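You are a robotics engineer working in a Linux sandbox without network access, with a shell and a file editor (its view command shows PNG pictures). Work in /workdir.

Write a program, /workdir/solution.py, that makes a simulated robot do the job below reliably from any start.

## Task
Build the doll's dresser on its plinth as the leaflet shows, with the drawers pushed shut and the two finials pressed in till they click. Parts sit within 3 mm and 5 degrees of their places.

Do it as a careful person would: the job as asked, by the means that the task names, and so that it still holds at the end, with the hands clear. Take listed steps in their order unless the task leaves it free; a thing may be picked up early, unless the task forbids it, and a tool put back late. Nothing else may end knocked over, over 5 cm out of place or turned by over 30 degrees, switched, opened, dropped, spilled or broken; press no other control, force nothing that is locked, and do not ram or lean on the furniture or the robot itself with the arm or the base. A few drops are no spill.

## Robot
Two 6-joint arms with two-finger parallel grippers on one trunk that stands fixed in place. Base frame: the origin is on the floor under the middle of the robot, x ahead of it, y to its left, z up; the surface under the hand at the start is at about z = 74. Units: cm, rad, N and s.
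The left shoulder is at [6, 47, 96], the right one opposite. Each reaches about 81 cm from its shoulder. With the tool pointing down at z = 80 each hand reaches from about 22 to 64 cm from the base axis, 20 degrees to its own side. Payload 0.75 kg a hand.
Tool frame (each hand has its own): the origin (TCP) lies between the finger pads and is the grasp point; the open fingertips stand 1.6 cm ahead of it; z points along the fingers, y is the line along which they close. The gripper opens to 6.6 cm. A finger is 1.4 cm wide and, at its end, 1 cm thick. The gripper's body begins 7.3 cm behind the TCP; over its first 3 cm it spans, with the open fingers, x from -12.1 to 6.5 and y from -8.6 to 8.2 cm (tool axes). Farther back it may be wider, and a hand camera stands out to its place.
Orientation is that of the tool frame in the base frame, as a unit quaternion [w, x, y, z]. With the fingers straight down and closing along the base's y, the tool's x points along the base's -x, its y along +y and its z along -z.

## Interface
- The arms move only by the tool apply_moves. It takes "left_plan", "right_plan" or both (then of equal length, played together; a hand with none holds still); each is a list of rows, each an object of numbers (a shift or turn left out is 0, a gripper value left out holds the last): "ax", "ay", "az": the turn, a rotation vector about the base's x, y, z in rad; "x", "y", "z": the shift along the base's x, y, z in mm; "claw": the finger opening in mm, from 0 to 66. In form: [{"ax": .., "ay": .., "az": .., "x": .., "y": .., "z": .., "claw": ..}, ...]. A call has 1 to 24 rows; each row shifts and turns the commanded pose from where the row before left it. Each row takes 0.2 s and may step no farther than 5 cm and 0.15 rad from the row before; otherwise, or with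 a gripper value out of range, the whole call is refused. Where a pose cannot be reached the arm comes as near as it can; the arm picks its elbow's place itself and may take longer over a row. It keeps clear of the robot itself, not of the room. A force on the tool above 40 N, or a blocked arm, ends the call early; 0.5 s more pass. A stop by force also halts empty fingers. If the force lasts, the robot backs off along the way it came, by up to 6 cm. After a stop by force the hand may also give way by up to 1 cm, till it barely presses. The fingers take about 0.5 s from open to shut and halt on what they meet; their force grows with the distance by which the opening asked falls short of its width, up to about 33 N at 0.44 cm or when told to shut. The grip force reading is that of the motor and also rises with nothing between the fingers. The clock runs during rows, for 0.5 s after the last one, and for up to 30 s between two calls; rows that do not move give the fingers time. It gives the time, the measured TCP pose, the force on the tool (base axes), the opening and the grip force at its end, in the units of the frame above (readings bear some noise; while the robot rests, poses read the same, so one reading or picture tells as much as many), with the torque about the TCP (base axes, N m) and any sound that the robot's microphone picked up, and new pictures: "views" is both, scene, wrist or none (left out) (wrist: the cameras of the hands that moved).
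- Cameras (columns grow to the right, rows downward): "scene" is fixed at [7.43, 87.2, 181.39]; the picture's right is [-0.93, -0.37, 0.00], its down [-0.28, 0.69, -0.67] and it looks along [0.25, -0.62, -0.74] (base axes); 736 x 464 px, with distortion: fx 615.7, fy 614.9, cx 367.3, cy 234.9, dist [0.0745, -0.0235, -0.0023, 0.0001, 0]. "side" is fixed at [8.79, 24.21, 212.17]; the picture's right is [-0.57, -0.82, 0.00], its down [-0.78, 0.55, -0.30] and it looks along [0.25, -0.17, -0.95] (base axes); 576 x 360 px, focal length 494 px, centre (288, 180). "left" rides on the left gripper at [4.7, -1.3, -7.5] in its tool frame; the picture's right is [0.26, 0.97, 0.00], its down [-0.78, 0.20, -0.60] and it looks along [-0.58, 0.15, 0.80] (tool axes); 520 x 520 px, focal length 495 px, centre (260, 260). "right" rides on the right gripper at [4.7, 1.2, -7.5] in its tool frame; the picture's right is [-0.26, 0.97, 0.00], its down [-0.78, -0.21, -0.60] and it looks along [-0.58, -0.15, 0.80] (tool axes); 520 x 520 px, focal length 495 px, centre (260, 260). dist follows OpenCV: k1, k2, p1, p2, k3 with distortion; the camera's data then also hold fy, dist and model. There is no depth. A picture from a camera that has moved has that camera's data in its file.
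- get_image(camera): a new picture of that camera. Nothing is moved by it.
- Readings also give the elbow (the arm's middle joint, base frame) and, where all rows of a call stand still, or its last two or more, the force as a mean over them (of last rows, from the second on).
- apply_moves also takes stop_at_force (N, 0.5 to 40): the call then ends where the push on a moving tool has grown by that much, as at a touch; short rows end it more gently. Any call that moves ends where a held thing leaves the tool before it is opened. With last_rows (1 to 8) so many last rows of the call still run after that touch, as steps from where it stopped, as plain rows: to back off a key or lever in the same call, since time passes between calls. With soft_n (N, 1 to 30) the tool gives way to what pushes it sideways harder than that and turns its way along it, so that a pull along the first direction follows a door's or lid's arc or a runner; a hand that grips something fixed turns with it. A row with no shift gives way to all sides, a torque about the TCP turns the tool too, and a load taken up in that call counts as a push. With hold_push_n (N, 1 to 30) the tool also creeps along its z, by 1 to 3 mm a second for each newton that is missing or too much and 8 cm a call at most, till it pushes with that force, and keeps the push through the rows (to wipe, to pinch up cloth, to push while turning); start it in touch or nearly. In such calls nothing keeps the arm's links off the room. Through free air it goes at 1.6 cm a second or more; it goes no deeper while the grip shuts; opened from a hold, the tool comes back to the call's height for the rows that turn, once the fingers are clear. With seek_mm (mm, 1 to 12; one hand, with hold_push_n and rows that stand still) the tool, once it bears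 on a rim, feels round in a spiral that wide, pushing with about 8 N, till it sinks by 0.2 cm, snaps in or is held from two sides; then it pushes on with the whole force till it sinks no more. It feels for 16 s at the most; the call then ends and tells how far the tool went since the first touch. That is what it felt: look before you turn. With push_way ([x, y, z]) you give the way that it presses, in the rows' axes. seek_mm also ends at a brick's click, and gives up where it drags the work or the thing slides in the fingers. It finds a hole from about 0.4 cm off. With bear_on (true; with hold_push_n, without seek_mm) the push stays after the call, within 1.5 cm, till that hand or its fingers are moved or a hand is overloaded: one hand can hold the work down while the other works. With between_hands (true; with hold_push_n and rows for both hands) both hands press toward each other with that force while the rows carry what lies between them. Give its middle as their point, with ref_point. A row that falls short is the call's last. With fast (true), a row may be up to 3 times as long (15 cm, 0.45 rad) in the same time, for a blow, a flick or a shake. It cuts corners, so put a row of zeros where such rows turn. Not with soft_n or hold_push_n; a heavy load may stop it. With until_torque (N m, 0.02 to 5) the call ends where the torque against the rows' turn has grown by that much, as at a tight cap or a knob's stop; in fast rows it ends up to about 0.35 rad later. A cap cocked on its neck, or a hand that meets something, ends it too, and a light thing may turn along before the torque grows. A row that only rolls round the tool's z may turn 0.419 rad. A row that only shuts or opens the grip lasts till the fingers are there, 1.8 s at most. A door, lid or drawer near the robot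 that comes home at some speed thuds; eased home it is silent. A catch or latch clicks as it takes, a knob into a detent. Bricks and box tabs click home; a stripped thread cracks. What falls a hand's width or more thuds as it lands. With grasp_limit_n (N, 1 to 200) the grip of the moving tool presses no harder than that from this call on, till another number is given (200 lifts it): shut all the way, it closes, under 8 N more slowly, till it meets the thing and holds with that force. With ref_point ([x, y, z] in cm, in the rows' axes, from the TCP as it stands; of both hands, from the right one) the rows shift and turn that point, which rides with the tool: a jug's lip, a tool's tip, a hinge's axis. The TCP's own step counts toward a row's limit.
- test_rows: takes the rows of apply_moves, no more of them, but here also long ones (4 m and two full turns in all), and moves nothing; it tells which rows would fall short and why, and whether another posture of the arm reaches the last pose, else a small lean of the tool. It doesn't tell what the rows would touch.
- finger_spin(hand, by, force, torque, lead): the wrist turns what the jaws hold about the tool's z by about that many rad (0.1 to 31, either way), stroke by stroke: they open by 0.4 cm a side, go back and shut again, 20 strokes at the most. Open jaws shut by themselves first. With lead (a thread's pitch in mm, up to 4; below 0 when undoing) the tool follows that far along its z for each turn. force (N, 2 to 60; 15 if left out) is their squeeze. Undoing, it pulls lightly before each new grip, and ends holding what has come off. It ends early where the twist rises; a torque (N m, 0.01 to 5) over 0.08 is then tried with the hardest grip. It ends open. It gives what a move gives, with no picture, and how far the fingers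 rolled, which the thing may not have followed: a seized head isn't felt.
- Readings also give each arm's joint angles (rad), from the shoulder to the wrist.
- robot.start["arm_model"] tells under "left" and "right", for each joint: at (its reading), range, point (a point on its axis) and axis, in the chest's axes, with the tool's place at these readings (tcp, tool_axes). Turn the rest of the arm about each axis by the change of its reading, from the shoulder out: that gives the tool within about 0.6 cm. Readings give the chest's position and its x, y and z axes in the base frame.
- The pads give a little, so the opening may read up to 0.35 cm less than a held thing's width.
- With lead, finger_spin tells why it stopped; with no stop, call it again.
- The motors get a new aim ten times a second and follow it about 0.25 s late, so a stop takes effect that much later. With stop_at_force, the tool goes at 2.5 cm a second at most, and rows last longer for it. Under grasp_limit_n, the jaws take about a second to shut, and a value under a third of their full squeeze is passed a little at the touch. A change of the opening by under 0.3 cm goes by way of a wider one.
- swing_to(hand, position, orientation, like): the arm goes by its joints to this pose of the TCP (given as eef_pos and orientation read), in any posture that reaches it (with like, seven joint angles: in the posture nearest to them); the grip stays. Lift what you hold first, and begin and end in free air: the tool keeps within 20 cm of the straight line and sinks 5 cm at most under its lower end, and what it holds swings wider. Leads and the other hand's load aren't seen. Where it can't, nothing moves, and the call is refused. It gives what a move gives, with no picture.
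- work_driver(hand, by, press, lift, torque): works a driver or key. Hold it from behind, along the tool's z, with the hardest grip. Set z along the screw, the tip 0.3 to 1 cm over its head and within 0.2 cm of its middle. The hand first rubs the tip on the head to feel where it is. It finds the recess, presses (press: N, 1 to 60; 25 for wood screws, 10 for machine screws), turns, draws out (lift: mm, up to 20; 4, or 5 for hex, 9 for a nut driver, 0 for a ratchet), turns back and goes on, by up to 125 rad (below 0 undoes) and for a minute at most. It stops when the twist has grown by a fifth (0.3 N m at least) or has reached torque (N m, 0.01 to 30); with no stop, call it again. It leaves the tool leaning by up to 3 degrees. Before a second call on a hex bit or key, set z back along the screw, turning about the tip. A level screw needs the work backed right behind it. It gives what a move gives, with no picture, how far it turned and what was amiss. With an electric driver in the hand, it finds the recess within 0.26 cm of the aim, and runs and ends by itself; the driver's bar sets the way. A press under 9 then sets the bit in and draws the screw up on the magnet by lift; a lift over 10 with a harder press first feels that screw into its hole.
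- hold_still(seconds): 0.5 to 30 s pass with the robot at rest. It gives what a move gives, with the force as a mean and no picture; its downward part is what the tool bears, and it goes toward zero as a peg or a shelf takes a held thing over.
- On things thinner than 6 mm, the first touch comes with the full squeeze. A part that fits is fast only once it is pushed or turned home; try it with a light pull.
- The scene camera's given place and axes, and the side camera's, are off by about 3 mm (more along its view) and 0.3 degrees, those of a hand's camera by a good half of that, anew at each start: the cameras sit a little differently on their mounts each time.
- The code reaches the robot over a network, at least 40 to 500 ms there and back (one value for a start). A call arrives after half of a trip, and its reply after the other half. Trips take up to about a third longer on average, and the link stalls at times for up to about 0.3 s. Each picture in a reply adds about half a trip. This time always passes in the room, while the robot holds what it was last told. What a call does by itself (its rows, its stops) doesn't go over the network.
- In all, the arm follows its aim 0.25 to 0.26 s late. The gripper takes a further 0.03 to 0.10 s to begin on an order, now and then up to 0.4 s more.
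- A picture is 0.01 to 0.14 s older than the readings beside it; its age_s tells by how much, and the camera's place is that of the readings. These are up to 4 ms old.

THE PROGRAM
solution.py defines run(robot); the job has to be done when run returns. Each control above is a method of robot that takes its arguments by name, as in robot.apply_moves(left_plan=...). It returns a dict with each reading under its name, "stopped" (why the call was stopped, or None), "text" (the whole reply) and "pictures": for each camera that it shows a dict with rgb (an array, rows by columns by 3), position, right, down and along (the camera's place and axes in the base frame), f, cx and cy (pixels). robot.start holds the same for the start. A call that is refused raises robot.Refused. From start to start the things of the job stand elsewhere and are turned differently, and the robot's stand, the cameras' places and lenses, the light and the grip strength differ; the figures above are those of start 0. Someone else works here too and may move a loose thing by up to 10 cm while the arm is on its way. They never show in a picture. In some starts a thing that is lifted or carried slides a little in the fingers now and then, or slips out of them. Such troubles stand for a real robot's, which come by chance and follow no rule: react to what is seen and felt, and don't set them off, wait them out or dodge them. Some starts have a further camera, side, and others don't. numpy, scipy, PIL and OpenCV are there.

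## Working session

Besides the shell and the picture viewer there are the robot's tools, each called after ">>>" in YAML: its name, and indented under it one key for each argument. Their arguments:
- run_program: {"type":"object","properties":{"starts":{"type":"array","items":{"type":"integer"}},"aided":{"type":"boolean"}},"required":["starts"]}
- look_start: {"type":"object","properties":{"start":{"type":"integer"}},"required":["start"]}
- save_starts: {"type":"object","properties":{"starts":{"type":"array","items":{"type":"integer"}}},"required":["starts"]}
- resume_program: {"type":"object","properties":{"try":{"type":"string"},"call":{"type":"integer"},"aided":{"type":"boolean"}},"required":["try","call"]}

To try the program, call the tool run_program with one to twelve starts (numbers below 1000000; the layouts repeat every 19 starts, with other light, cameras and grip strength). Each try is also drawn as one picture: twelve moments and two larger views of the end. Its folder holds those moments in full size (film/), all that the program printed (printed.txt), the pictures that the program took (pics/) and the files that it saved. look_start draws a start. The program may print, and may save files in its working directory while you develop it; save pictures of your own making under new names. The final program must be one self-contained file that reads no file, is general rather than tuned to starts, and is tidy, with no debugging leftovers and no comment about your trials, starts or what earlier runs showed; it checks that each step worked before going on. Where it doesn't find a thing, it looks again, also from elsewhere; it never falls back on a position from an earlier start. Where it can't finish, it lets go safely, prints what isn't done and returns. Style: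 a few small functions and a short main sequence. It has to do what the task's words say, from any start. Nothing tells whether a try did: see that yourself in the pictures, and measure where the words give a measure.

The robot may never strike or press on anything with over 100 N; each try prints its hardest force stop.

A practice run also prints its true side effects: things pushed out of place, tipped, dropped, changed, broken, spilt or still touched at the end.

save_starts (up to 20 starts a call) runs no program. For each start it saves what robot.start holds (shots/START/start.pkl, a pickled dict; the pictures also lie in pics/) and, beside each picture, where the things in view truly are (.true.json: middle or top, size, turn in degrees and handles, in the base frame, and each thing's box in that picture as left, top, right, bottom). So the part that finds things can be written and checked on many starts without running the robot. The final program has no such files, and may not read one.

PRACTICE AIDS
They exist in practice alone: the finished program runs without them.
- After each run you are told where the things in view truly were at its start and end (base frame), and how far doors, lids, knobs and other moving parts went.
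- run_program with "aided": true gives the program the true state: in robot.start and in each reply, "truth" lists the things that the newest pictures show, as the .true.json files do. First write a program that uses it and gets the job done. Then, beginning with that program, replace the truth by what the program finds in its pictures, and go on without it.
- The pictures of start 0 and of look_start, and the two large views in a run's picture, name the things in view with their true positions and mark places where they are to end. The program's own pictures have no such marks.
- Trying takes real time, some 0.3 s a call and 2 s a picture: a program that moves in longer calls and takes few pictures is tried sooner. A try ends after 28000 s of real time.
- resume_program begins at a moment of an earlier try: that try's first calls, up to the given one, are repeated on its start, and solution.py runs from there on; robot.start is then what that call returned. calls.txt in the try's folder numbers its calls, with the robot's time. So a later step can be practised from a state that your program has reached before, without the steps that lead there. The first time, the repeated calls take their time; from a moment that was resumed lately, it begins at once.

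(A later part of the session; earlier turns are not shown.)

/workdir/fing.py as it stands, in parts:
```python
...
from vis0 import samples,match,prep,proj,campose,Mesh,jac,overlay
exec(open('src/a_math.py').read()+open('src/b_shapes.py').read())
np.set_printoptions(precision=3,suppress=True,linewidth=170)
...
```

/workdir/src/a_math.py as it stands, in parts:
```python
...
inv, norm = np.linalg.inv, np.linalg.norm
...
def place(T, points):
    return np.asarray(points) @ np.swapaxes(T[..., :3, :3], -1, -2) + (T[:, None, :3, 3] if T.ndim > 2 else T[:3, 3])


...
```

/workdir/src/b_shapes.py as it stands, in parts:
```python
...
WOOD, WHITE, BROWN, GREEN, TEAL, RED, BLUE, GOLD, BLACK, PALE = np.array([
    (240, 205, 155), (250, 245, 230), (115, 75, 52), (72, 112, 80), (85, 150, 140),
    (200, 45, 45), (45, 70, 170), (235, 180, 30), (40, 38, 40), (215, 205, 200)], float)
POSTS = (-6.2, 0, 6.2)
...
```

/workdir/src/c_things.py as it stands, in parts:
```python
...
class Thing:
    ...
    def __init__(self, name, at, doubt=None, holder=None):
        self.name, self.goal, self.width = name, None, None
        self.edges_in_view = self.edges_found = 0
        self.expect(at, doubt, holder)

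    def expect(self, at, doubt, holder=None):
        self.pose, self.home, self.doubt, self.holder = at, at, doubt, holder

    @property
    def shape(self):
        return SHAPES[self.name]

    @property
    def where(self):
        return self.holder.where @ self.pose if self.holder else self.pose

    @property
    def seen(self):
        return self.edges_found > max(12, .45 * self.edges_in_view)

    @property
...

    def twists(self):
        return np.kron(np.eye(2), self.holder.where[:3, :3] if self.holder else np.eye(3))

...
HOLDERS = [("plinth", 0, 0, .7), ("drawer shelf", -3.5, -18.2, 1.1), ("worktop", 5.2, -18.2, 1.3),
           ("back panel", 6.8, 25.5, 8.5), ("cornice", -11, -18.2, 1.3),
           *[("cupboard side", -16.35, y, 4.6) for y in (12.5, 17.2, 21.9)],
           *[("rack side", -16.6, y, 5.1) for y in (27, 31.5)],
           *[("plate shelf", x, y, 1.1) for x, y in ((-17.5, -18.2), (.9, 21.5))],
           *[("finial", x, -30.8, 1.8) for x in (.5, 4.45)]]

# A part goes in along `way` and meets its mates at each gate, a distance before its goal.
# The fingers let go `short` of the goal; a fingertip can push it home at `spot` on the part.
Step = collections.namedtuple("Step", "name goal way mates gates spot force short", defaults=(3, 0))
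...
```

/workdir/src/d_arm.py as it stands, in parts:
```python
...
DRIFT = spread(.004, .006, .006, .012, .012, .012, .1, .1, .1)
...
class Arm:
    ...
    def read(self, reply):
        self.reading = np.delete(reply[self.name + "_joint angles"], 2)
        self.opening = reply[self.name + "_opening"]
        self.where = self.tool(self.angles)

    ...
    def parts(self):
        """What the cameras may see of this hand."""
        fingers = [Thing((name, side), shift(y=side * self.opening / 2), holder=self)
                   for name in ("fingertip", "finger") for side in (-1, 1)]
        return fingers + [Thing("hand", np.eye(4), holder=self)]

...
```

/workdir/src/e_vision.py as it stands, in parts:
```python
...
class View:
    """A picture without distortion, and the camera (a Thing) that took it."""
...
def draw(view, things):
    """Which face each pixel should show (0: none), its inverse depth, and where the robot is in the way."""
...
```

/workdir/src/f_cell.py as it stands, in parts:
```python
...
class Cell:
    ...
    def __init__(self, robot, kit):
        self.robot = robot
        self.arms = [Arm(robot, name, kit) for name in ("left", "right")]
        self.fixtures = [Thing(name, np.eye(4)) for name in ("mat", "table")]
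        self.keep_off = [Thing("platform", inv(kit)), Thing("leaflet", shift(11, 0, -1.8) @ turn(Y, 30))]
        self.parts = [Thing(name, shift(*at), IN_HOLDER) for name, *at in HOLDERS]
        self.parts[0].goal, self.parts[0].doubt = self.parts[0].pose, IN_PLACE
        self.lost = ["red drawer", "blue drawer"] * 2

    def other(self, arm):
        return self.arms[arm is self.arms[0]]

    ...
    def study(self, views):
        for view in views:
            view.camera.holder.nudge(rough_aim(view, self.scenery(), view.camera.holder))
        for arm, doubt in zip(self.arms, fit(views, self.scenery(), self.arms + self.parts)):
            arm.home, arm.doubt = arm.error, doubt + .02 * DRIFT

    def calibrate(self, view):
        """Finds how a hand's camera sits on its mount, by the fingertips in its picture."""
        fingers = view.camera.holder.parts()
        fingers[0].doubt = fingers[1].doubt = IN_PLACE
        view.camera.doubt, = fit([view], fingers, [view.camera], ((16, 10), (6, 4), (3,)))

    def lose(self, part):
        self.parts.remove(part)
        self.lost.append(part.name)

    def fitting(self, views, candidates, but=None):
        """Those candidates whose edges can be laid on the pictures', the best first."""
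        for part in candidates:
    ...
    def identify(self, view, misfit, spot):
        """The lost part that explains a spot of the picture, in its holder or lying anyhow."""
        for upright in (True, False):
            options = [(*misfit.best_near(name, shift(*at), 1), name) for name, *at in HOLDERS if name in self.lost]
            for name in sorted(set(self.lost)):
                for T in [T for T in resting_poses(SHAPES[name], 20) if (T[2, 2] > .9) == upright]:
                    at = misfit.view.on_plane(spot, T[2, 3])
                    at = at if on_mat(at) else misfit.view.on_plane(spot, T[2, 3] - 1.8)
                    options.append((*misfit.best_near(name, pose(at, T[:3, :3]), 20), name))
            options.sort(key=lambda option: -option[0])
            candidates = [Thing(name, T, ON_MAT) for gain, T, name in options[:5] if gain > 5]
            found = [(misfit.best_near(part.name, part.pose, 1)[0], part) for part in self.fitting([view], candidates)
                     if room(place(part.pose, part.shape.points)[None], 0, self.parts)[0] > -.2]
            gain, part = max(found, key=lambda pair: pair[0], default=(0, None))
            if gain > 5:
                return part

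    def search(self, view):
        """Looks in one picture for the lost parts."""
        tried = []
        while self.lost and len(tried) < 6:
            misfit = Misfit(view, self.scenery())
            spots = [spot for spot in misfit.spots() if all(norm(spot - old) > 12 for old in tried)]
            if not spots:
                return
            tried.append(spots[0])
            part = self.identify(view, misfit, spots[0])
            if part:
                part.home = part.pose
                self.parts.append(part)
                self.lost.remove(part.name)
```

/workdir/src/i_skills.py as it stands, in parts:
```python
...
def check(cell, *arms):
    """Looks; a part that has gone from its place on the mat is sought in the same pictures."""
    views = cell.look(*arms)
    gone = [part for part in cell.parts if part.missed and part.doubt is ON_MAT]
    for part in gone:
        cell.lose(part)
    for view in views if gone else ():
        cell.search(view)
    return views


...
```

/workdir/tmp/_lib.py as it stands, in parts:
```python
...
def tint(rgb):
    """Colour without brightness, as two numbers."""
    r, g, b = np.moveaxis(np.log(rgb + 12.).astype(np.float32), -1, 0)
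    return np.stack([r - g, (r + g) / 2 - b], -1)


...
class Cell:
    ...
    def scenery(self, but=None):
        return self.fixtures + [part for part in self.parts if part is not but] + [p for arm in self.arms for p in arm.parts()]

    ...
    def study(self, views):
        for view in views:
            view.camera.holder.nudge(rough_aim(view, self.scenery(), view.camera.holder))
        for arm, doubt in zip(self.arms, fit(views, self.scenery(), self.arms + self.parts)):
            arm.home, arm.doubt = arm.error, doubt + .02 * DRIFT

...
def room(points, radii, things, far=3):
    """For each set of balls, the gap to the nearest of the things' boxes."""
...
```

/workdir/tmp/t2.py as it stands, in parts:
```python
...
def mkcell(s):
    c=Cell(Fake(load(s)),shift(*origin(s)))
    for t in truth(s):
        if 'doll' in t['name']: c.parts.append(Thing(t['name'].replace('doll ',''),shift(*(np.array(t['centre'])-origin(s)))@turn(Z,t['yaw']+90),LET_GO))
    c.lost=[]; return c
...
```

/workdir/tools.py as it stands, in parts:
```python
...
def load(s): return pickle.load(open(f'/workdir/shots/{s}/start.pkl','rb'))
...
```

```bash
cd /workdir; cat build.py lib.py dev/log.py resume.py show.py tmp/t10.py tmp/t11.py tmp/t2.py; ls runs shots
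```

```text
"""build.py [dev-file ...]: concatenates src/*.py (and dev files) into solution.py"""
import glob,sys
def source(extra=()):
    parts=[open(f).read().strip('\n') for f in sorted(glob.glob('/workdir/src/*.py'))+list(extra)]
    return '\n\n\n'.join(parts)+'\n'
if __name__=='__main__':
    s=source(sys.argv[1:]); open('/workdir/solution.py','w').write(s); print(len(s.splitlines()),'lines')
import build as _b
open('/workdir/tmp/_lib.py','w').write(_b.source())
exec(compile(_b.source(),'/workdir/tmp/_lib.py','exec'))
from tools import load,truth,save,sheet,hcat,up
import pickle,time,sys
np.set_printoptions(linewidth=200,suppress=True,precision=2)
OFF={0:(0,0),8:(0,0),11:(0,0),1:(-5,0),3:(0,5),15:(0,5),17:(0,5),4:(-5,10),6:(5,10),7:(0,-5),16:(0,-5),18:(5,0)}
def origin(s):
    o=OFF.get(s%19,(-5,-5)); return np.array([54+o[0],7.5+o[1],76.5])
class Fake:
    class Refused(Exception): pass
    def __init__(s,start): s.start=start
def overlay(view,things,k=2,rot=True):
    e=visible_edges(view,things); t,w=match(view,things,e,3); at=view.project(edge_points(things,e))
    im=cv2.resize(view.rgb,None,fx=k,fy=k,interpolation=cv2.INTER_CUBIC)
    for u,o,w in zip(at,norm(t-at,axis=1),w):
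        cv2.circle(im,tuple(np.round(((u+.5)*k-.5)*8).astype(int).tolist()),8 if k>1 else 5,(0,255,255) if o<1 and w>.05 else (255,0,255),-1,cv2.LINE_AA,3)
    h=cv2.resize(draw(view,things).hidden.astype(np.uint8),None,fx=k,fy=k,interpolation=cv2.INTER_NEAREST)
    cv2.drawContours(im,cv2.findContours(h,cv2.RETR_LIST,cv2.CHAIN_APPROX_NONE)[0],-1,(255,128,0),1)
    return np.rot90(im,2) if rot else im
import pickle, time, traceback, zlib, base64
np.set_printoptions(linewidth=220, suppress=True, precision=2)
DEV = dict(calls=0, looks=0, t=0, moves=[], truth=[])


class Spy:
    def __init__(self, robot):
        self.r, self.start, self.Refused = robot, robot.start, robot.Refused

    def __getattr__(self, name):
        if name.startswith('__') or name == 'r': raise AttributeError(name)
        def call(**k):
            reply = getattr(self.r, name)(**k)
            DEV['calls'] += 1
            DEV['t'] = reply.get('t', DEV['t'])
            if reply.get('truth'): DEV['truth'] = reply['truth']
            if name != 'get_image':
                extra = [l for l in reply['text'].splitlines() if not l.startswith(('left', 'right', 'chest', 't:'))]
                if extra or reply['stopped']: say('   !!', name, reply['stopped'], extra)
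            return reply
        return call


def say(*a):
    print(f"[{DEV['calls']} {DEV['t']:.0f}s]", *a, flush=True)


def fmt(v):
    v = np.asarray(v)
    return ' '.join(f'{x * 10:+.1f}' for x in v[:3]) + ('|' + ' '.join(f'{np.degrees(x):+.1f}' for x in v[3:]) if len(v) > 3 else '')


def state_of(cell):
    robot = cell.robot
    cell.robot = None
    for a in cell.arms: a.robot = None
    ids = {id(b): i for i, b in enumerate(cell.arms)}
    def thing(t): return {k: (ids[id(v)] if k == 'holder' and v is not None else v) for k, v in t.__dict__.items()}
    out = {k: ([thing(t) for t in v] if k in ('parts', 'fixtures', 'keep_off') else v) for k, v in cell.__dict__.items() if k != 'arms'}
    out['arms'] = [{k: (thing(v) if k == 'camera' else v) for k, v in a.__dict__.items()} for a in cell.arms]
    out = pickle.dumps(out)
    cell.robot = robot
    for a in cell.arms: a.robot = robot
    return out


def cell_of(data, robot):
    d = pickle.loads(data)
    cell = Cell.__new__(Cell)
    arms = [Arm.__new__(Arm) for _ in range(2)]
    def thing(k):
        t = Thing(k['name'], k['pose']); t.__dict__.update(k)
        if t.holder is not None: t.holder = arms[t.holder]
        for D in (ON_MAT, IN_PLACE, IN_HOLDER, LET_GO, GRIPPED):
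            if t.doubt is not None and np.array_equal(D, t.doubt): t.doubt = D
        return t
    for a, k in zip(arms, d['arms']):
        a.__dict__.update(k); a.camera = thing(k['camera']); a.robot = robot
    cell.__dict__.update({k: ([thing(t) for t in v] if k in ('parts', 'fixtures', 'keep_off') else v) for k, v in d.items()})
    cell.arms, cell.robot = arms, robot
    return cell


def true_pose(cell, part):
    names = {'worktop': 'dresser worktop', 'red drawer': 'red doll drawer', 'blue drawer': 'blue doll drawer'}
    c = [t for t in DEV['truth'] if t['name'] == names.get(part.name, part.name)]
    if not c: return ''
    kit = cell.arms[0].kit[:3, 3]
    o = np.array([54 + 5 * round((kit[0] - 54) / 5), 7.5 + 5 * round((kit[1] - 7.5) / 5), 76.5])
    t = min(c, key=lambda t: norm(np.array(t['centre']) - o - part.where[:3, 3]))
    return f" true-est {fmt(np.array(t['centre']) - o - part.where[:3, 3])} yaw {t['yaw'] + 90:.0f} tilt {t['tilt']}"


_look, _photo, _send, _follow = Cell.look, Cell.photo, Arm.send, Arm.follow


def look(cell, *arms):
    before, tools, poses = state_of(cell), [a.where for a in arms], {id(p): p.pose for p in cell.parts}
    t0 = time.process_time()
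    views = _look(cell, *arms)
    DEV['looks'] += 1
    pickle.dump(dict(truth=DEV['truth'], calls=DEV['calls'], before=before, after=state_of(cell), arms=[a.name for a in arms], f=[v.f for v in views],
                     jpg=[cv2.imencode('.jpg', v.rgb, [cv2.IMWRITE_JPEG_QUALITY, 95, cv2.IMWRITE_JPEG_SAMPLING_FACTOR, cv2.IMWRITE_JPEG_SAMPLING_FACTOR_444])[1] for v in views]), open(f"look{DEV['looks']:03d}.pkl", 'wb'))
    everything = cell.parts + cell.fixtures
    say(f" look{DEV['looks']}", *[f'{a.name[0]} {fmt(step_to(T, a.where))}' for a, T in zip(arms, tools)],
        f"all {sum(p.edges_found for p in everything):.0f}/{sum(p.edges_in_view for p in everything):.0f}",
        *[f'MISSED {p.name} {p.edges_found:.0f}/{p.edges_in_view:.0f}' for p in cell.parts if p.missed])
    p = DEV.get('part')
    if p in cell.parts:
        step = DEV.get('step')
        togo = f" togo {still_to_go(cell, p, step):.2f} off {fmt(step_to(target(cell, step), p.where))}" if step and norm(p.where[:3, 3] - step.goal[:3, 3]) < step.gates[0] + 2 else f" at {p.where[:3, 3]} {np.degrees(step_to(np.eye(4), p.where)[3:]).round(1)}"
        say(f"     {p.name} {p.edges_found:.0f}/{p.edges_in_view:.0f}{togo} changed {fmt(step_to(poses[id(p)], p.pose))}" + true_pose(cell, p))
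        for m in cell.parts:
            if m.goal is not None and norm(m.from_home() * (1, 1, 1, 6, 6, 6)) > .17: say(f"        mate {m.name} {m.goal[:3, 3]} {m.edges_found:.0f}/{m.edges_in_view:.0f} off {fmt(m.from_home())}" + true_pose(cell, m))
    DEV['moves'].append(('look', [(a.name, a.reading, a.error, a.doubt) for a in arms]))
    return views


def follow(arm, path, force=None, opening=None, **k):
    start, trim = arm.angles, arm.trim
    reply = _follow(arm, path, force, opening, **k)
    DEV['moves'].append(('move', arm.name, start, np.array(path), arm.order, arm.reading, arm.error, force, trim, DEV.get('phase'), reply[arm.name + '_ft_force']))
    if DEV.get('loud', 1) and DEV.get('phase') != 'travel':
        say(f"       {arm.name[0]} move {fmt(step_to(arm.tool(start), arm.tool(path[-1]))[:3])} miss {fmt(step_to(arm.tool(path[-1]), arm.where))} F {reply[arm.name + '_ft_force']} open {arm.opening}/{reply[arm.name + '_grip_force']}", '' if force is None or not force.any() else f'push {norm(force)}')
    return reply


Cell.look, Arm.follow = look, follow


def traced(name, show=lambda *a, **k: ''):
    inner = globals()[name]
    def outer(*a, **k):
        phase, DEV['phase'] = DEV.get('phase'), name
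        for x in a:
            if isinstance(x, Thing): DEV['part'] = x
        if show: say(name, show(*a, **k))
        try:
            return inner(*a, **k)
        except Mishap as e:
            say('   MISHAP in', name, e)
            raise
        finally:
            DEV['phase'] = phase
    globals()[name] = outer


def leg_text(leg):
    return f"{leg.arm.name} w{leg.width} at {place(leg.tool, PAD).round(1)} z{leg.tool[:3, 2].round(2)} cam{leg.tool[:3, 0].round(1)}"


traced('travel', None)
traced('take', lambda c, p, l: f'{p.name} at {p.where[:3, 3]} {leg_text(l)}')
traced('fit_in', lambda c, p, s: f'{p.name} to {s.goal[:3, 3]}')
traced('hand_over')
traced('lay_down', lambda c, p, b: f'{b.pose[:3, 3]} {b.pose[:3, :3].round(1).tolist()}')
traced('let_go')
traced('look_down_on', lambda c, x, y: f'{x} {y}')
traced('press', lambda c, p, s, f: f'{p.name} {f}')
traced('seat')
traced('recover')
_build = build


def build(cell, step):
    index = [s is step for s in STEPS].index(True)
    pickle.dump(dict(state=state_of(cell), calls=DEV['calls'], index=index), open(f'state{index:02d}.pkl', 'wb'))
    say(f'=== STEP {index} {step.name}')
    DEV['step'] = step
    try:
        return _build(cell, step)
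    finally:
        pickle.dump(DEV['moves'], open('moves.pkl', 'wb'))


_run = run


def run(robot):
    t0 = time.time()
    try:
        globals().get('dev_run', _run)(Spy(robot))
    except Exception:
        print(traceback.format_exc())
    pickle.dump(DEV['moves'], open('moves.pkl', 'wb'))
    say('real', round(time.time() - t0), 'cpu', round(time.process_time()))
"""resume.py RUN:INDEX [RUN:INDEX ...] [steps=a,b,c] : builds a solution that goes on from saved states"""
import sys,glob,pickle,base64,zlib,os
states={}; steps=None; extra=[]
for a in sys.argv[1:]:
    if a.startswith('steps='): steps=eval(a[6:]+','); continue
    if a.endswith('.py'): extra.append(a); continue
    r,i=a.split(':'); d=sorted(glob.glob(f'runs/{r}*'))[0]
    st=pickle.load(open(f'{d}/state{int(i):02d}.pkl','rb'))
    print(os.path.basename(d),'call',st['calls'])
    states[a]=(st['calls'],st['index'],base64.b64encode(zlib.compress(st['state'])).decode())
open('dev/x.py','w').write(f'''STATES = {states!r}
def dev_run(robot):
    options = [(cell_of(zlib.decompress(base64.b64decode(data)), robot), calls, index) for calls, index, data in STATES.values()]
    cell, DEV['calls'], index = min(options, key=lambda o: sum(norm(a.reading - np.delete(robot.start[a.name + '_joint angles'], 2)) for a in o[0].arms))
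    if 'dev_go' in globals(): return dev_go(cell, index)
    for k in {steps!r} or range(index, len(STEPS)):
        if not build(cell, STEPS[k]): break
''')
os.system('python3 build.py dev/log.py dev/x.py '+' '.join(extra))
"""show.py RUN n1 n2 ... : overlays of looks (after fit); -b before; -r raw"""
from lib import *
import glob
exec(open('/workdir/dev/log.py').read().split('_look, _photo')[0])
def rundir(r): return sorted(glob.glob(f'/workdir/runs/{r}*'))[0]
def getlook(run,n,key='after'):
    d=pickle.load(open(f'{rundir(run)}/look{n:03d}.pkl','rb')); c=cell_of(d[key],None)
    arms=[a for name in d['arms'] for a in c.arms if a.name==name]
    views=[View(dict(rgb=cv2.imdecode(j,1),f=f,cx=260,cy=260),a.camera) for j,f,a in zip(d['jpg'],d['f'],arms)]
    return c,views
if __name__=='__main__':
    a=sys.argv[2:]; ns=[int(x) for x in a if x[0]!='-']; ims=[];lab=[]; k=2 if '-2' in a else 1
    for n in ns:
        c,views=getlook(sys.argv[1],n,'before' if '-b' in a else 'after')
        for v in views:
            ims.append(np.rot90(up(v.rgb,k),2) if '-r' in a else overlay(v,c.scenery(),k)); lab.append(f'{n}{v.camera.holder.name[0]}')
    sheet('a',ims,min(len(ims),3 if k==1 else 2),lab)
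import sys; sys.path.insert(0,'/workdir')
from show import *
def report(c,s):
    tr=[t for t in truth(s) if 'doll' in t['name']]
    for p in c.parts:
        if p.name.endswith('drawer'):
            t=min(tr,key=lambda t:norm(np.array(t['centre'])-origin(s)-p.pose[:3,3]))
            T=shift(*(np.array(t['centre'])-origin(s)))@turn(Z,t['yaw']+90)
            print('     ',p.name,t['name'][:4],fmt(step_to(T,p.pose)),p.edges_found,p.edges_in_view)
for s in range(int(sys.argv[1]),19,2):
    st=load(s); c=Cell(Fake(st),shift(*origin(s)))
    for arm in c.arms:
        v=View(st['pictures'][arm.name],arm.camera); c.study([v]); ev=c.parts+c.fixtures; t=time.time()
        c.search(v); print(s,arm.name,sum(p.edges_found for p in ev),sum(p.edges_in_view for p in ev),c.lost,round(time.time()-t))
    report(c,s)
if sys.argv[1]=='1':
  c,v=getlook('008_start7',1); c.search(v[0]); print(c.lost); report(c,7)
  c2,v=getlook('008_start7',2); c2.parts=c.parts; c2.lost=c.lost; c2.search(v[0]); print(c2.lost); report(c2,7)
import sys; sys.path.insert(0,'/workdir')
from show import *
import lib
s=int(sys.argv[1]); st=load(s); c=Cell(Fake(st),shift(*origin(s))); arm=c.arms[0]
v=View(st['pictures'][arm.name],arm.camera); c.study([v])
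f0=Cell.fitting
def fitting(self,views,cands,but=None):
    r=f0(self,views,cands,but); m=Misfit(v,c.scenery())
    print([(p.name[:3],p.pose[:2,3].round(1).tolist(),int(p.edges_found),int(p.edges_in_view),round(float(m.best_near(p.name,p.pose,1)[0]))) for p in cands]); return r
Cell.fitting=fitting
m=Misfit(v,c.scenery()); e0=m.error.copy()
c.search(v); m=Misfit(v,c.scenery())
g=lambda e:np.rot90(np.dstack([up(np.uint8(e*1000),2)]*3),2)
sheet('a',[overlay(v,c.scenery(),1),g(e0),g(m.error)],3)
import sys; sys.path.insert(0,'/workdir')
from lib import *
def mkcell(s):
    c=Cell(Fake(load(s)),shift(*origin(s)))
    for t in truth(s):
        if 'doll' in t['name']: c.parts.append(Thing(t['name'].replace('doll ',''),shift(*(np.array(t['centre'])-origin(s)))@turn(Z,t['yaw']+90),LET_GO))
    c.lost=[]; return c
def desc(P,leg):
    T=P@leg.tool; z=T[:3,2]; sp=place(leg.tool,PAD)
    return f"{leg.arm.name[0].upper()}[w{leg.width} at {sp.round(1)} z{leg.tool[:3,2].round(1)} cam{leg.tool[:3,0].round(1)}]"
def sim(s,verbose=True):
    c=mkcell(s)
    for step in STEPS:
        t=time.time()
        opts=[(plan(c,p,step),p) for p in c.parts if p.name==step.name and p.goal is None][:1]
        (cost,leg,nxt),p=min(opts,key=lambda o:o[0][0]); out=f'{s} {step.name:14s} {cost:.1f} '
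        for _ in range(4):
            if not np.isfinite(cost): out+=' FAIL'; break
            out+=desc(p.where,leg)
            if nxt is None: break
            if isinstance(nxt,Leg):
                out+=' >hand> '; p.holder=nxt.arm; p.pose=inv(nxt.tool); p.width=nxt.width
            else:
                out+=f' >down {nxt.pose[:3,3].round(0)} yaw {np.degrees(np.arctan2(nxt.pose[1,0],nxt.pose[0,0])):.0f} up{nxt.pose[2,:3].round(0)}> '; p.holder=None; p.pose=nxt.pose
            cost,leg,nxt=plan(c,p,step)
        p.holder=None; p.pose=p.goal=p.home=step.goal
        print(out,f'({time.time()-t:.0f}s)',flush=True)
if __name__=='__main__':
    for s in map(int,sys.argv[1:]): sim(s)
runs:
002_start1
003_start1
004_start14
004_start4
005_start4
006_start0
007_start1
007_start2
007_start3
008_start0
008_start2
008_start4
008_start7

shots:
0
1
10
11
12
13
14
15
16
17
18
2
3
4
5
6
7
8
9
```

View /workdir/start0/pics/000_scene.png

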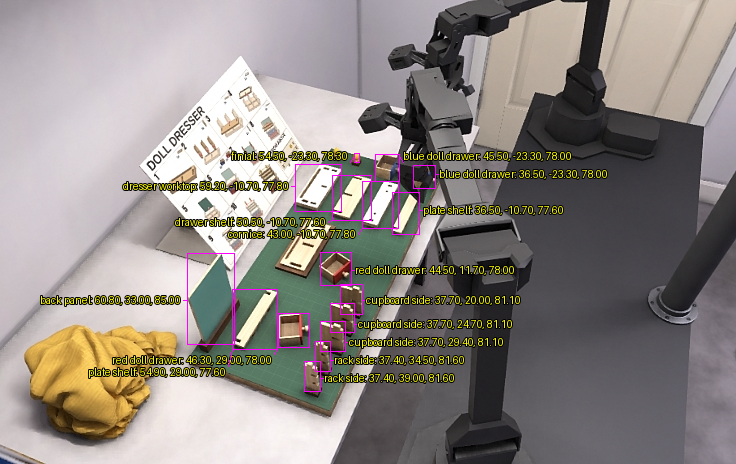

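```bash
cd /workdir; cat tools.py; ls shots/0 shots/0/* pics start0/pics
```

```text
import pickle, json, numpy as np, cv2
from PIL import Image
def load(s): return pickle.load(open(f'/workdir/shots/{s}/start.pkl','rb'))
def truth(s):
    out={}
    import glob
    for f in glob.glob(f'/workdir/shots/{s}/pics/*.true.json'):
        for t in json.load(open(f))['things']:
            out[(t['name'],tuple(t['centre']))]=t
    return sorted(out.values(), key=lambda t:(t['name'],t['centre']))
def up(a,k): return cv2.resize(a,None,fx=k,fy=k,interpolation=cv2.INTER_CUBIC)
def save(n,a): Image.fromarray(a).save(f'/workdir/tmp/{n}.png')
def sheet(name,ims,n=3,labels=None):
    ims=[np.ascontiguousarray(i).copy() for i in ims]
    for k,i in enumerate(ims): cv2.putText(i,str(labels[k] if labels else k),(5,18),0,0.6,(255,0,255),2)
    while len(ims)%n: ims.append(np.zeros_like(ims[0]))
    save(name,np.vstack([np.hstack(ims[i:i+n]) for i in range(0,len(ims),n)]))
def rectify(pic,C,o,u,v,ur,vr,k=100):
    """plane point o + a u + b v ; a to the right, b upward; ticks each 0.5 cm"""
    a=np.arange(ur[0],ur[1],1/k); b=np.arange(vr[1],vr[0],-1/k)
    P=np.array(o,float)+a[None,:,None]*np.array(u,float)+b[:,None,None]*np.array(v,float)
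    P=(P-C[:3,3])@C[:3,:3]; U=(P[...,:2]/P[...,2:]*pic['f']+[pic['cx']-.5,pic['cy']-.5]).astype(np.float32)
    im=cv2.remap(pic['rgb'],U[...,0],U[...,1],cv2.INTER_CUBIC)
    for x in np.arange(np.ceil(ur[0]*2)/2,ur[1],.5):
        for y in np.arange(np.ceil(vr[0]*2)/2,vr[1],.5):
            cv2.drawMarker(im,(int(round((x-ur[0])*k)),int(round((vr[1]-y)*k))),(0,0,255) if (x%1==0 and y%1==0) else (0,200,255),cv2.MARKER_CROSS,9 if x or y else 25)
    return im
def hcat(ims):
    H=max(i.shape[0] for i in ims); return np.hstack([np.pad(i,((0,H-i.shape[0]),(0,6),(0,0))) for i in ims])
shots/0/start.pkl

pics:

shots/0:
pics
start.pkl

shots/0/pics:
000_left.json
000_left.png
000_left.true.json
000_right.json
000_right.png
000_right.true.json
000_scene.json
000_scene.png
000_scene.true.json
000_side.json
000_side.png
000_side.true.json

start0/pics:
000_left.json
000_left.png
000_right.json
000_right.png
000_scene.json
000_scene.png
000_side.json
000_side.png
```

```bash
cd /workdir; cat > tmp/t12.py <<'E'
import sys; sys.path.insert(0,'/workdir')
from show import *
import collections
acc=collections.defaultdict(list)
exec(open('/workdir/tmp/t2.py').read().split('def desc')[0].split('from lib import *')[1])
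for s in range(0,19,2):
    st=load(s); c=mkcell(s)
    for arm in c.arms:
        v=View(st['pictures'][arm.name],arm.camera); c.study([v]); things=c.scenery(); d=draw(v,things); T=tint(v.rgb)
        for i,t in enumerate(things):
            if t in c.parts and t.name.endswith('drawer') and t.seen:
                first=np.argmax(d.owners==i)
                for f in range(len(t.shape.normals)):
                    m=cv2.erode(np.uint8((d.face==first+f)&~d.hidden),np.ones((3,3)))>0
                    if m.sum()>15 and (f<6 or m.sum()>150): acc[t.name if f<6 else 'w',f,tuple(t.shape.normals[f].round(0))].append((*np.median(T[m],0),np.median(v.rgb[m]),m.sum()))
for k in sorted(acc):
    a=np.array(acc[k]); print(k,len(a),'med',np.median(a,0),'min',a.min(0),'max',a.max(0))
print(tint(np.array([RED,BLUE,WOOD,GREEN])))
E
python3 tmp/t12.py
```

```text
('blue drawer', 0, (np.float64(-1.0), np.float64(0.0), np.float64(0.0))) 13 med [ -0.37  -0.67  35.   593.  ] min [ -0.46  -0.76  29.   210.  ] max [  -0.22   -0.42   81.   1186.  ]
('blue drawer', 1, (np.float64(0.0), np.float64(-1.0), np.float64(0.0))) 2 med [-0.22 -0.52 56.5  32.5 ] min [-0.32 -0.55 52.   22.  ] max [-0.12 -0.48 61.   43.  ]
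('blue drawer', 4, (np.float64(0.0), np.float64(0.0), np.float64(1.0))) 15 med [ -0.3   -0.66 102.   230.  ] min [-0.39 -0.81 68.   80.  ] max [ -0.16  -0.48 145.   553.  ]
('red drawer', 0, (np.float64(-1.0), np.float64(0.0), np.float64(0.0))) 7 med [  0.99   0.67  21.   585.  ] min [  0.6    0.46  14.   208.  ] max [   1.09    0.74   28.   1276.  ]
('red drawer', 1, (np.float64(0.0), np.float64(-1.0), np.float64(0.0))) 2 med [ 0.99  0.69 23.   80.  ] min [ 0.96  0.67 16.   70.  ] max [ 1.03  0.7  30.   90.  ]
('red drawer', 3, (np.float64(0.0), np.float64(1.0), np.float64(0.0))) 3 med [ 0.6   0.55 27.   52.  ] min [ 0.5   0.47 24.   21.  ] max [ 0.92  0.71 51.   64.  ]
('red drawer', 4, (np.float64(0.0), np.float64(0.0), np.float64(1.0))) 14 med [  0.86   0.51  68.5  261.5 ] min [ 0.75  0.43 45.   28.  ] max [  1.15   0.7  110.   614.  ]
('w', 7, (np.float64(0.0), np.float64(-1.0), np.float64(0.0))) 5 med [  0.18   0.33  96.   620.  ] min [  0.15   0.29  71.   151.  ] max [   0.19    0.35  120.   1270.  ]
('w', 9, (np.float64(1.0), np.float64(0.0), np.float64(0.0))) 4 med [  0.14   0.34  51.   720.  ] min [  0.07   0.24  40.   391.  ] max [   0.2     0.38   83.   1153.  ]
('w', 11, (np.float64(0.0), np.float64(1.0), np.float64(0.0))) 7 med [  0.16   0.34  71.   411.  ] min [  0.11   0.28  57.   178.  ] max [  0.25   0.41  87.   886.  ]
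('w', 12, (np.float64(1.0), np.float64(0.0), np.float64(0.0))) 5 med [  0.43   0.49  36.   691.  ] min [  0.05  -0.17  17.   336.  ] max [   0.79    0.66   50.   1126.  ]
('w', 13, (np.float64(0.0), np.float64(-1.0), np.float64(0.0))) 8 med [  0.25   0.42  59.   452.5 ] min [  0.21   0.35  32.   175.  ] max [   0.31    0.49   76.   1098.  ]
('w', 14, (np.float64(-1.0), np.float64(0.0), np.float64(0.0))) 23 med [  0.27   0.45  58.   639.  ] min [  0.21   0.28  40.   174.  ] max [   0.47    0.65   88.   1054.  ]
('w', 15, (np.float64(0.0), np.float64(1.0), np.float64(0.0))) 12 med [  0.26   0.44  56.5  497.  ] min [  0.21   0.29  47.   171.  ] max [  0.41   0.67  77.   988.  ]
('w', 16, (np.float64(0.0), np.float64(0.0), np.float64(1.0))) 26 med [  0.13   0.27 184.   377.5 ] min [  0.     0.19 118.   152.  ] max [   0.27    0.45  246.   1024.  ]
('w', 22, (np.float64(0.0), np.float64(0.0), np.float64(1.0))) 31 med [   0.19    0.34  110.   1936.  ] min [  0.14   0.28  65.   234.  ] max [   0.34    0.56  156.   4643.  ]
[[ 1.31  0.66]
 [-0.36 -0.98]
 [ 0.15  0.34]
 [-0.39  0.1 ]]
```

```bash
cd /workdir; python3 - <<'E'
import re
def sub(f,a,b,n=1):
    s=open(f).read(); assert s.count(a)>=1,(f,a); open(f,'w').write(s.replace(a,b) if n==0 else s.replace(a,b,n))
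open('ed.py','w').write('''def sub(f,a,b,n=1):
    f='/workdir/'+f; s=open(f).read(); assert s.count(a)>=1,(f,a); open(f,'w').write(s.replace(a,b) if n==0 else s.replace(a,b,n))
''')
sub('src/b_shapes.py','(200, 45, 45), (45, 70, 170)','(175, 56, 48), (66, 100, 180)')
sub('src/c_things.py','self.name, self.goal, self.width = name, None, None','self.name, self.goal, self.width, self.redness = name, None, None, 0')
sub('src/c_things.py','''           *[("finial", x, -30.8, 1.8) for x in (.5, 4.45)]]
''','''           *[("finial", x, -30.8, 1.8) for x in (.5, 4.45)]]
DRAWERS = ["red drawer", "blue drawer"]
KIT = collections.Counter([name for name, *_ in HOLDERS] + 2 * DRAWERS)
''')
sub('src/f_cell.py','''        self.lost = ["red drawer", "blue drawer"] * 2
''','''
    @property
    def lost(self):
        return sorted(KIT - collections.Counter(part.name for part in self.parts))
''')
sub('src/f_cell.py','''            arm.home, arm.doubt = arm.error, doubt + .02 * DRIFT
''','''            arm.home, arm.doubt = arm.error, doubt + .02 * DRIFT
        for view in views:
            self.tell_colours(view)

    def tell_colours(self, view):
        """Names each loose drawer by the colour that its front has shown so far."""
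        things, (redness, yellowness) = self.scenery(), np.moveaxis(tint(view.rgb), -1, 0)
        drawing, votes = draw(view, things), np.int8(redness > .55) - (yellowness < -.3)
        for index, part in enumerate(things):
            if part.name in DRAWERS and part.goal is None and part.seen:
                front = np.flatnonzero(drawing.owners == index)[:6]
                part.redness += votes[np.isin(drawing.face, front) & ~drawing.hidden].sum()
                part.name = DRAWERS[int(part.redness < 0)] if abs(part.redness) > 20 else part.name
''')
sub('src/f_cell.py','''    def lose(self, part):
        self.parts.remove(part)
        self.lost.append(part.name)

''','')
sub('src/f_cell.py','''sorted(set(self.lost))''','self.lost')
sub('src/f_cell.py','''                     if room(place(part.pose, part.shape.points)[None], 0, self.parts)[0] > -.2]''',
'''                     if not any(part.overlaps(known) for known in self.parts)]''')
sub('src/f_cell.py','''                self.lost.remove(part.name)
''','''                self.tell_colours(view)
''')
sub('src/c_things.py','''    def twists(self):''','''    def overlaps(self, other):
        points = place(inv(other.where) @ self.where, self.shape.points)
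        return ((points > other.shape.low - .1) & (points < other.shape.high + .1)).all(1).mean() > .3

    def twists(self):''')
sub('src/i_skills.py','cell.lose(part)','cell.parts.remove(part)',0)
sub('tmp/t2.py','    c.lost=[]; return c','    return c')
sub('tmp/t10.py',' c2.lost=c.lost;','')
E
(OMP_NUM_THREADS=1 python3 tmp/t10.py 0 > tmp/o0 2>&1 & OMP_NUM_THREADS=1 python3 tmp/t10.py 1 > tmp/o1 2>&1; wait); cat tmp/o0 tmp/o1
```

```text
0 left 886.0 1243.0 ['blue drawer'] 5
0 right 832.0 973.0 [] 2
      red drawer red  -0.1 +0.4 +0.3|+0.1 -0.1 +0.2 0.0 0.0
      red drawer red  +0.6 +0.3 +0.3|+0.0 -0.0 -0.2 0.0 0.0
      blue drawer blue +0.6 -0.2 +0.3|-0.2 -0.1 +0.4 205.0 243.0
      blue drawer blue +0.7 -0.1 +0.2|-0.2 -0.0 -0.0 168.0 181.0
2 left 1002.0 1195.0 ['blue drawer', 'red drawer'] 8
2 right 401.0 480.0 ['blue drawer', 'red drawer'] 6
      red drawer red  +0.4 +0.2 +0.3|-0.0 -0.1 -0.6 0.0 0.0
      blue drawer blue +0.4 -0.2 +0.2|+0.2 +0.1 +0.2 58.0 70.0
4 left 719.0 834.0 ['blue drawer'] 7
4 right 543.0 662.0 [] 2
      red drawer red  +0.3 +0.4 +0.3|+0.1 -0.1 -0.5 0.0 0.0
      red drawer red  +0.5 +0.1 +0.3|+0.2 -0.1 -0.2 0.0 0.0
      blue drawer blue +0.6 -0.2 +0.2|-0.2 +0.1 +0.2 223.0 253.0
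      blue drawer blue +0.6 -0.1 +0.3|-0.2 +0.1 +0.1 89.0 95.0
6 left 949.0 1208.0 ['blue drawer', 'red drawer'] 8
6 right 723.0 863.0 ['red drawer'] 3
      red drawer red  +0.5 -0.1 +0.2|+0.0 -0.1 +0.2 0.0 0.0
      blue drawer blue +0.1 -0.2 +0.2|-0.1 -0.1 +0.1 205.0 218.0
      blue drawer blue +0.2 -0.1 +0.2|-0.1 -0.2 +0.3 177.0 189.0
8 left 885.0 1073.0 ['blue drawer', 'red drawer'] 7
8 right 666.0 762.0 ['red drawer'] 2
      red drawer red  -0.4 +0.8 +0.3|-0.1 -0.1 -0.2 0.0 0.0
      blue drawer blue +0.4 -0.1 +0.3|-0.1 +0.1 -0.1 176.0 187.0
      blue drawer blue +0.6 -0.1 +0.3|+0.1 -0.1 +0.5 150.0 159.0
10 left 711.0 769.0 ['blue drawer'] 7
10 right 322.0 431.0 ['blue drawer'] 7
      red drawer red  -0.2 -0.2 +0.3|+0.0 +0.1 +0.1 0.0 0.0
      red drawer red  +0.1 +0.5 +0.3|+0.2 -0.2 -0.4 0.0 0.0
12 left 724.0 835.0 ['blue drawer'] 6
12 right 365.0 469.0 ['blue drawer'] 3
      red drawer red  -0.3 -0.7 +0.4|+0.0 -0.3 -0.2 0.0 0.0
      red drawer red  -0.3 +0.3 +0.4|+0.7 -0.3 -0.6 0.0 0.0
      blue drawer blue +0.2 -0.4 +0.1|+0.0 +0.1 +0.1 198.0 211.0
14 left 938.0 1171.0 ['blue drawer'] 4
14 right 303.0 340.0 ['blue drawer'] 1
      red drawer red  +0.5 +0.1 +0.3|+0.0 -0.1 +0.4 0.0 0.0
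      red drawer red  +0.7 +0.8 +0.4|+0.3 -0.7 +0.7 0.0 0.0
      blue drawer blue -0.2 -0.6 +0.3|-0.1 -0.1 -0.2 167.0 183.0
16 left 1051.0 1248.0 ['blue drawer', 'red drawer'] 7
16 right 570.0 703.0 ['red drawer'] 2
      red drawer red  -0.1 +0.1 +0.3|-0.2 -0.1 +0.4 0.0 0.0
      blue drawer blue +0.5 +0.7 +0.3|-0.2 -0.0 +0.1 133.0 155.0
      blue drawer blue +0.4 +0.3 +0.3|-0.1 -0.2 +0.5 146.0 170.0
18 left 1026.0 1313.0 ['blue drawer'] 3
18 right 593.0 763.0 [] 1
      red drawer red  -0.2 -0.3 +0.3|-0.1 -0.2 -0.2 0.0 0.0
      red drawer red  -0.1 +0.2 +0.3|+0.1 +0.1 +1.3 0.0 0.0
      blue drawer blue +1.4 +0.9 +0.2|+0.2 +0.1 -0.2 164.0 198.0
      blue drawer blue +1.0 -0.1 +0.3|-0.1 -0.1 -0.8 100.0 130.0
1 left 750.0 861.0 ['red drawer'] 7
1 right 425.0 527.0 ['red drawer'] 1
      blue drawer blue -0.1 +0.5 +0.3|-0.5 -0.3 +0.4 0.0 0.0
      red drawer red  +0.3 +0.6 +0.3|+0.0 +0.0 -0.6 0.0 0.0
      blue drawer red  -0.5 +0.3 +0.3|+0.1 -0.3 -0.1 0.0 0.0
3 left 846.0 914.0 ['blue drawer', 'red drawer'] 9
3 right 645.0 823.0 ['red drawer'] 3
      red drawer red  -0.5 +0.2 +0.2|+0.0 +0.1 +0.2 0.0 0.0
      blue drawer blue +0.8 +0.0 +0.2|+0.0 +0.0 +0.4 160.0 184.0
      blue drawer blue +0.4 -0.0 +0.2|-0.1 +0.0 +0.1 132.0 158.0
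5 left 912.0 1080.0 ['blue drawer'] 6
5 right 454.0 547.0 ['blue drawer'] 1
      red drawer red  -0.0 +0.4 +0.3|+0.1 -0.1 -1.3 0.0 0.0
      red drawer red  +0.3 +0.1 +0.3|+0.1 -0.2 -0.0 0.0 0.0
7 left 1054.0 1382.0 ['blue drawer', 'red drawer'] 10
7 right 814.0 920.0 ['red drawer'] 1
      red drawer red  +0.4 +0.2 +0.3|+0.0 -0.1 +0.4 0.0 0.0
      blue drawer blue -0.2 +0.3 +0.3|-0.2 -0.0 -0.3 0.0 0.0
      blue drawer blue +0.4 -0.4 +0.3|+0.0 -0.2 +0.3 159.0 167.0
9 left 901.0 1188.0 ['blue drawer', 'red drawer'] 8
9 right 445.0 496.0 ['red drawer'] 2
      red drawer red  +0.1 +0.3 +0.3|+0.0 -0.0 +0.4 0.0 0.0
      blue drawer blue +0.2 -0.5 +0.3|+0.0 -0.0 +0.3 151.0 154.0
      blue drawer blue +1.3 +0.7 +0.3|+0.0 -0.0 -88.8 30.0 33.0
11 left 1032.0 1261.0 ['blue drawer', 'red drawer'] 7
11 right 756.0 881.0 ['red drawer'] 2
      blue drawer blue -0.0 +0.1 +0.1|+0.1 -0.1 +0.6 0.0 0.0
      red drawer red  +0.4 -0.2 +0.2|+0.2 -0.2 +0.4 0.0 0.0
      blue drawer blue +0.2 -0.1 +0.2|-0.2 +0.0 +0.2 192.0 228.0
13 left 1102.0 1269.0 ['blue drawer', 'red drawer'] 8
13 right 785.0 889.0 ['red drawer'] 2
      blue drawer blue +0.2 +0.2 +0.2|-0.1 -0.0 +0.2 0.0 0.0
      red drawer red  +0.2 -0.1 +0.3|-0.0 -0.1 -0.0 0.0 0.0
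      blue drawer blue +0.9 -0.3 +0.2|+0.1 -0.0 +0.0 163.0 179.0
15 left 1034.0 1265.0 ['blue drawer', 'red drawer'] 1
15 right 441.0 498.0 ['red drawer'] 4
      red drawer red  -0.3 +0.4 +0.2|-0.0 +0.1 +0.2 0.0 0.0
      blue drawer blue +0.1 -0.3 +0.4|-0.5 -0.0 +0.3 199.0 221.0
      blue drawer blue +0.1 -0.0 +0.2|-0.2 -0.1 -0.2 172.0 184.0
17 left 870.0 1037.0 ['blue drawer'] 4
17 right 453.0 531.0 [] 1
      red drawer red  -0.3 +0.3 +0.3|-0.2 -0.8 -0.1 0.0 0.0
      red drawer red  +0.2 +0.7 +0.2|-0.0 -0.0 -0.3 0.0 0.0
      blue drawer blue -0.3 +0.0 +0.2|-0.1 -0.2 -0.1 166.0 187.0
      blue drawer blue -0.1 +0.0 +0.3|-0.2 -0.2 -0.4 145.0 164.0
['blue drawer']
      red drawer red  +0.1 +0.1 +0.3|-0.5 -0.3 +0.2 202.0 256.0
      red drawer red  +0.3 -0.6 +0.3|-0.3 -0.4 -1.4 122.0 159.0
      blue drawer blue -0.2 -0.4 +0.3|-0.2 +0.0 +0.5 114.0 145.0
[]
      red drawer red  +0.1 +0.1 +0.3|-0.5 -0.3 +0.2 0.0 0.0
      red drawer red  +0.3 -0.6 +0.3|-0.3 -0.4 -1.4 0.0 0.0
      blue drawer blue -0.2 -0.4 +0.3|-0.2 +0.0 +0.5 1.0 8.0
      blue drawer blue +0.2 -0.0 +0.2|-0.0 -0.2 +0.1 214.0 249.0
```

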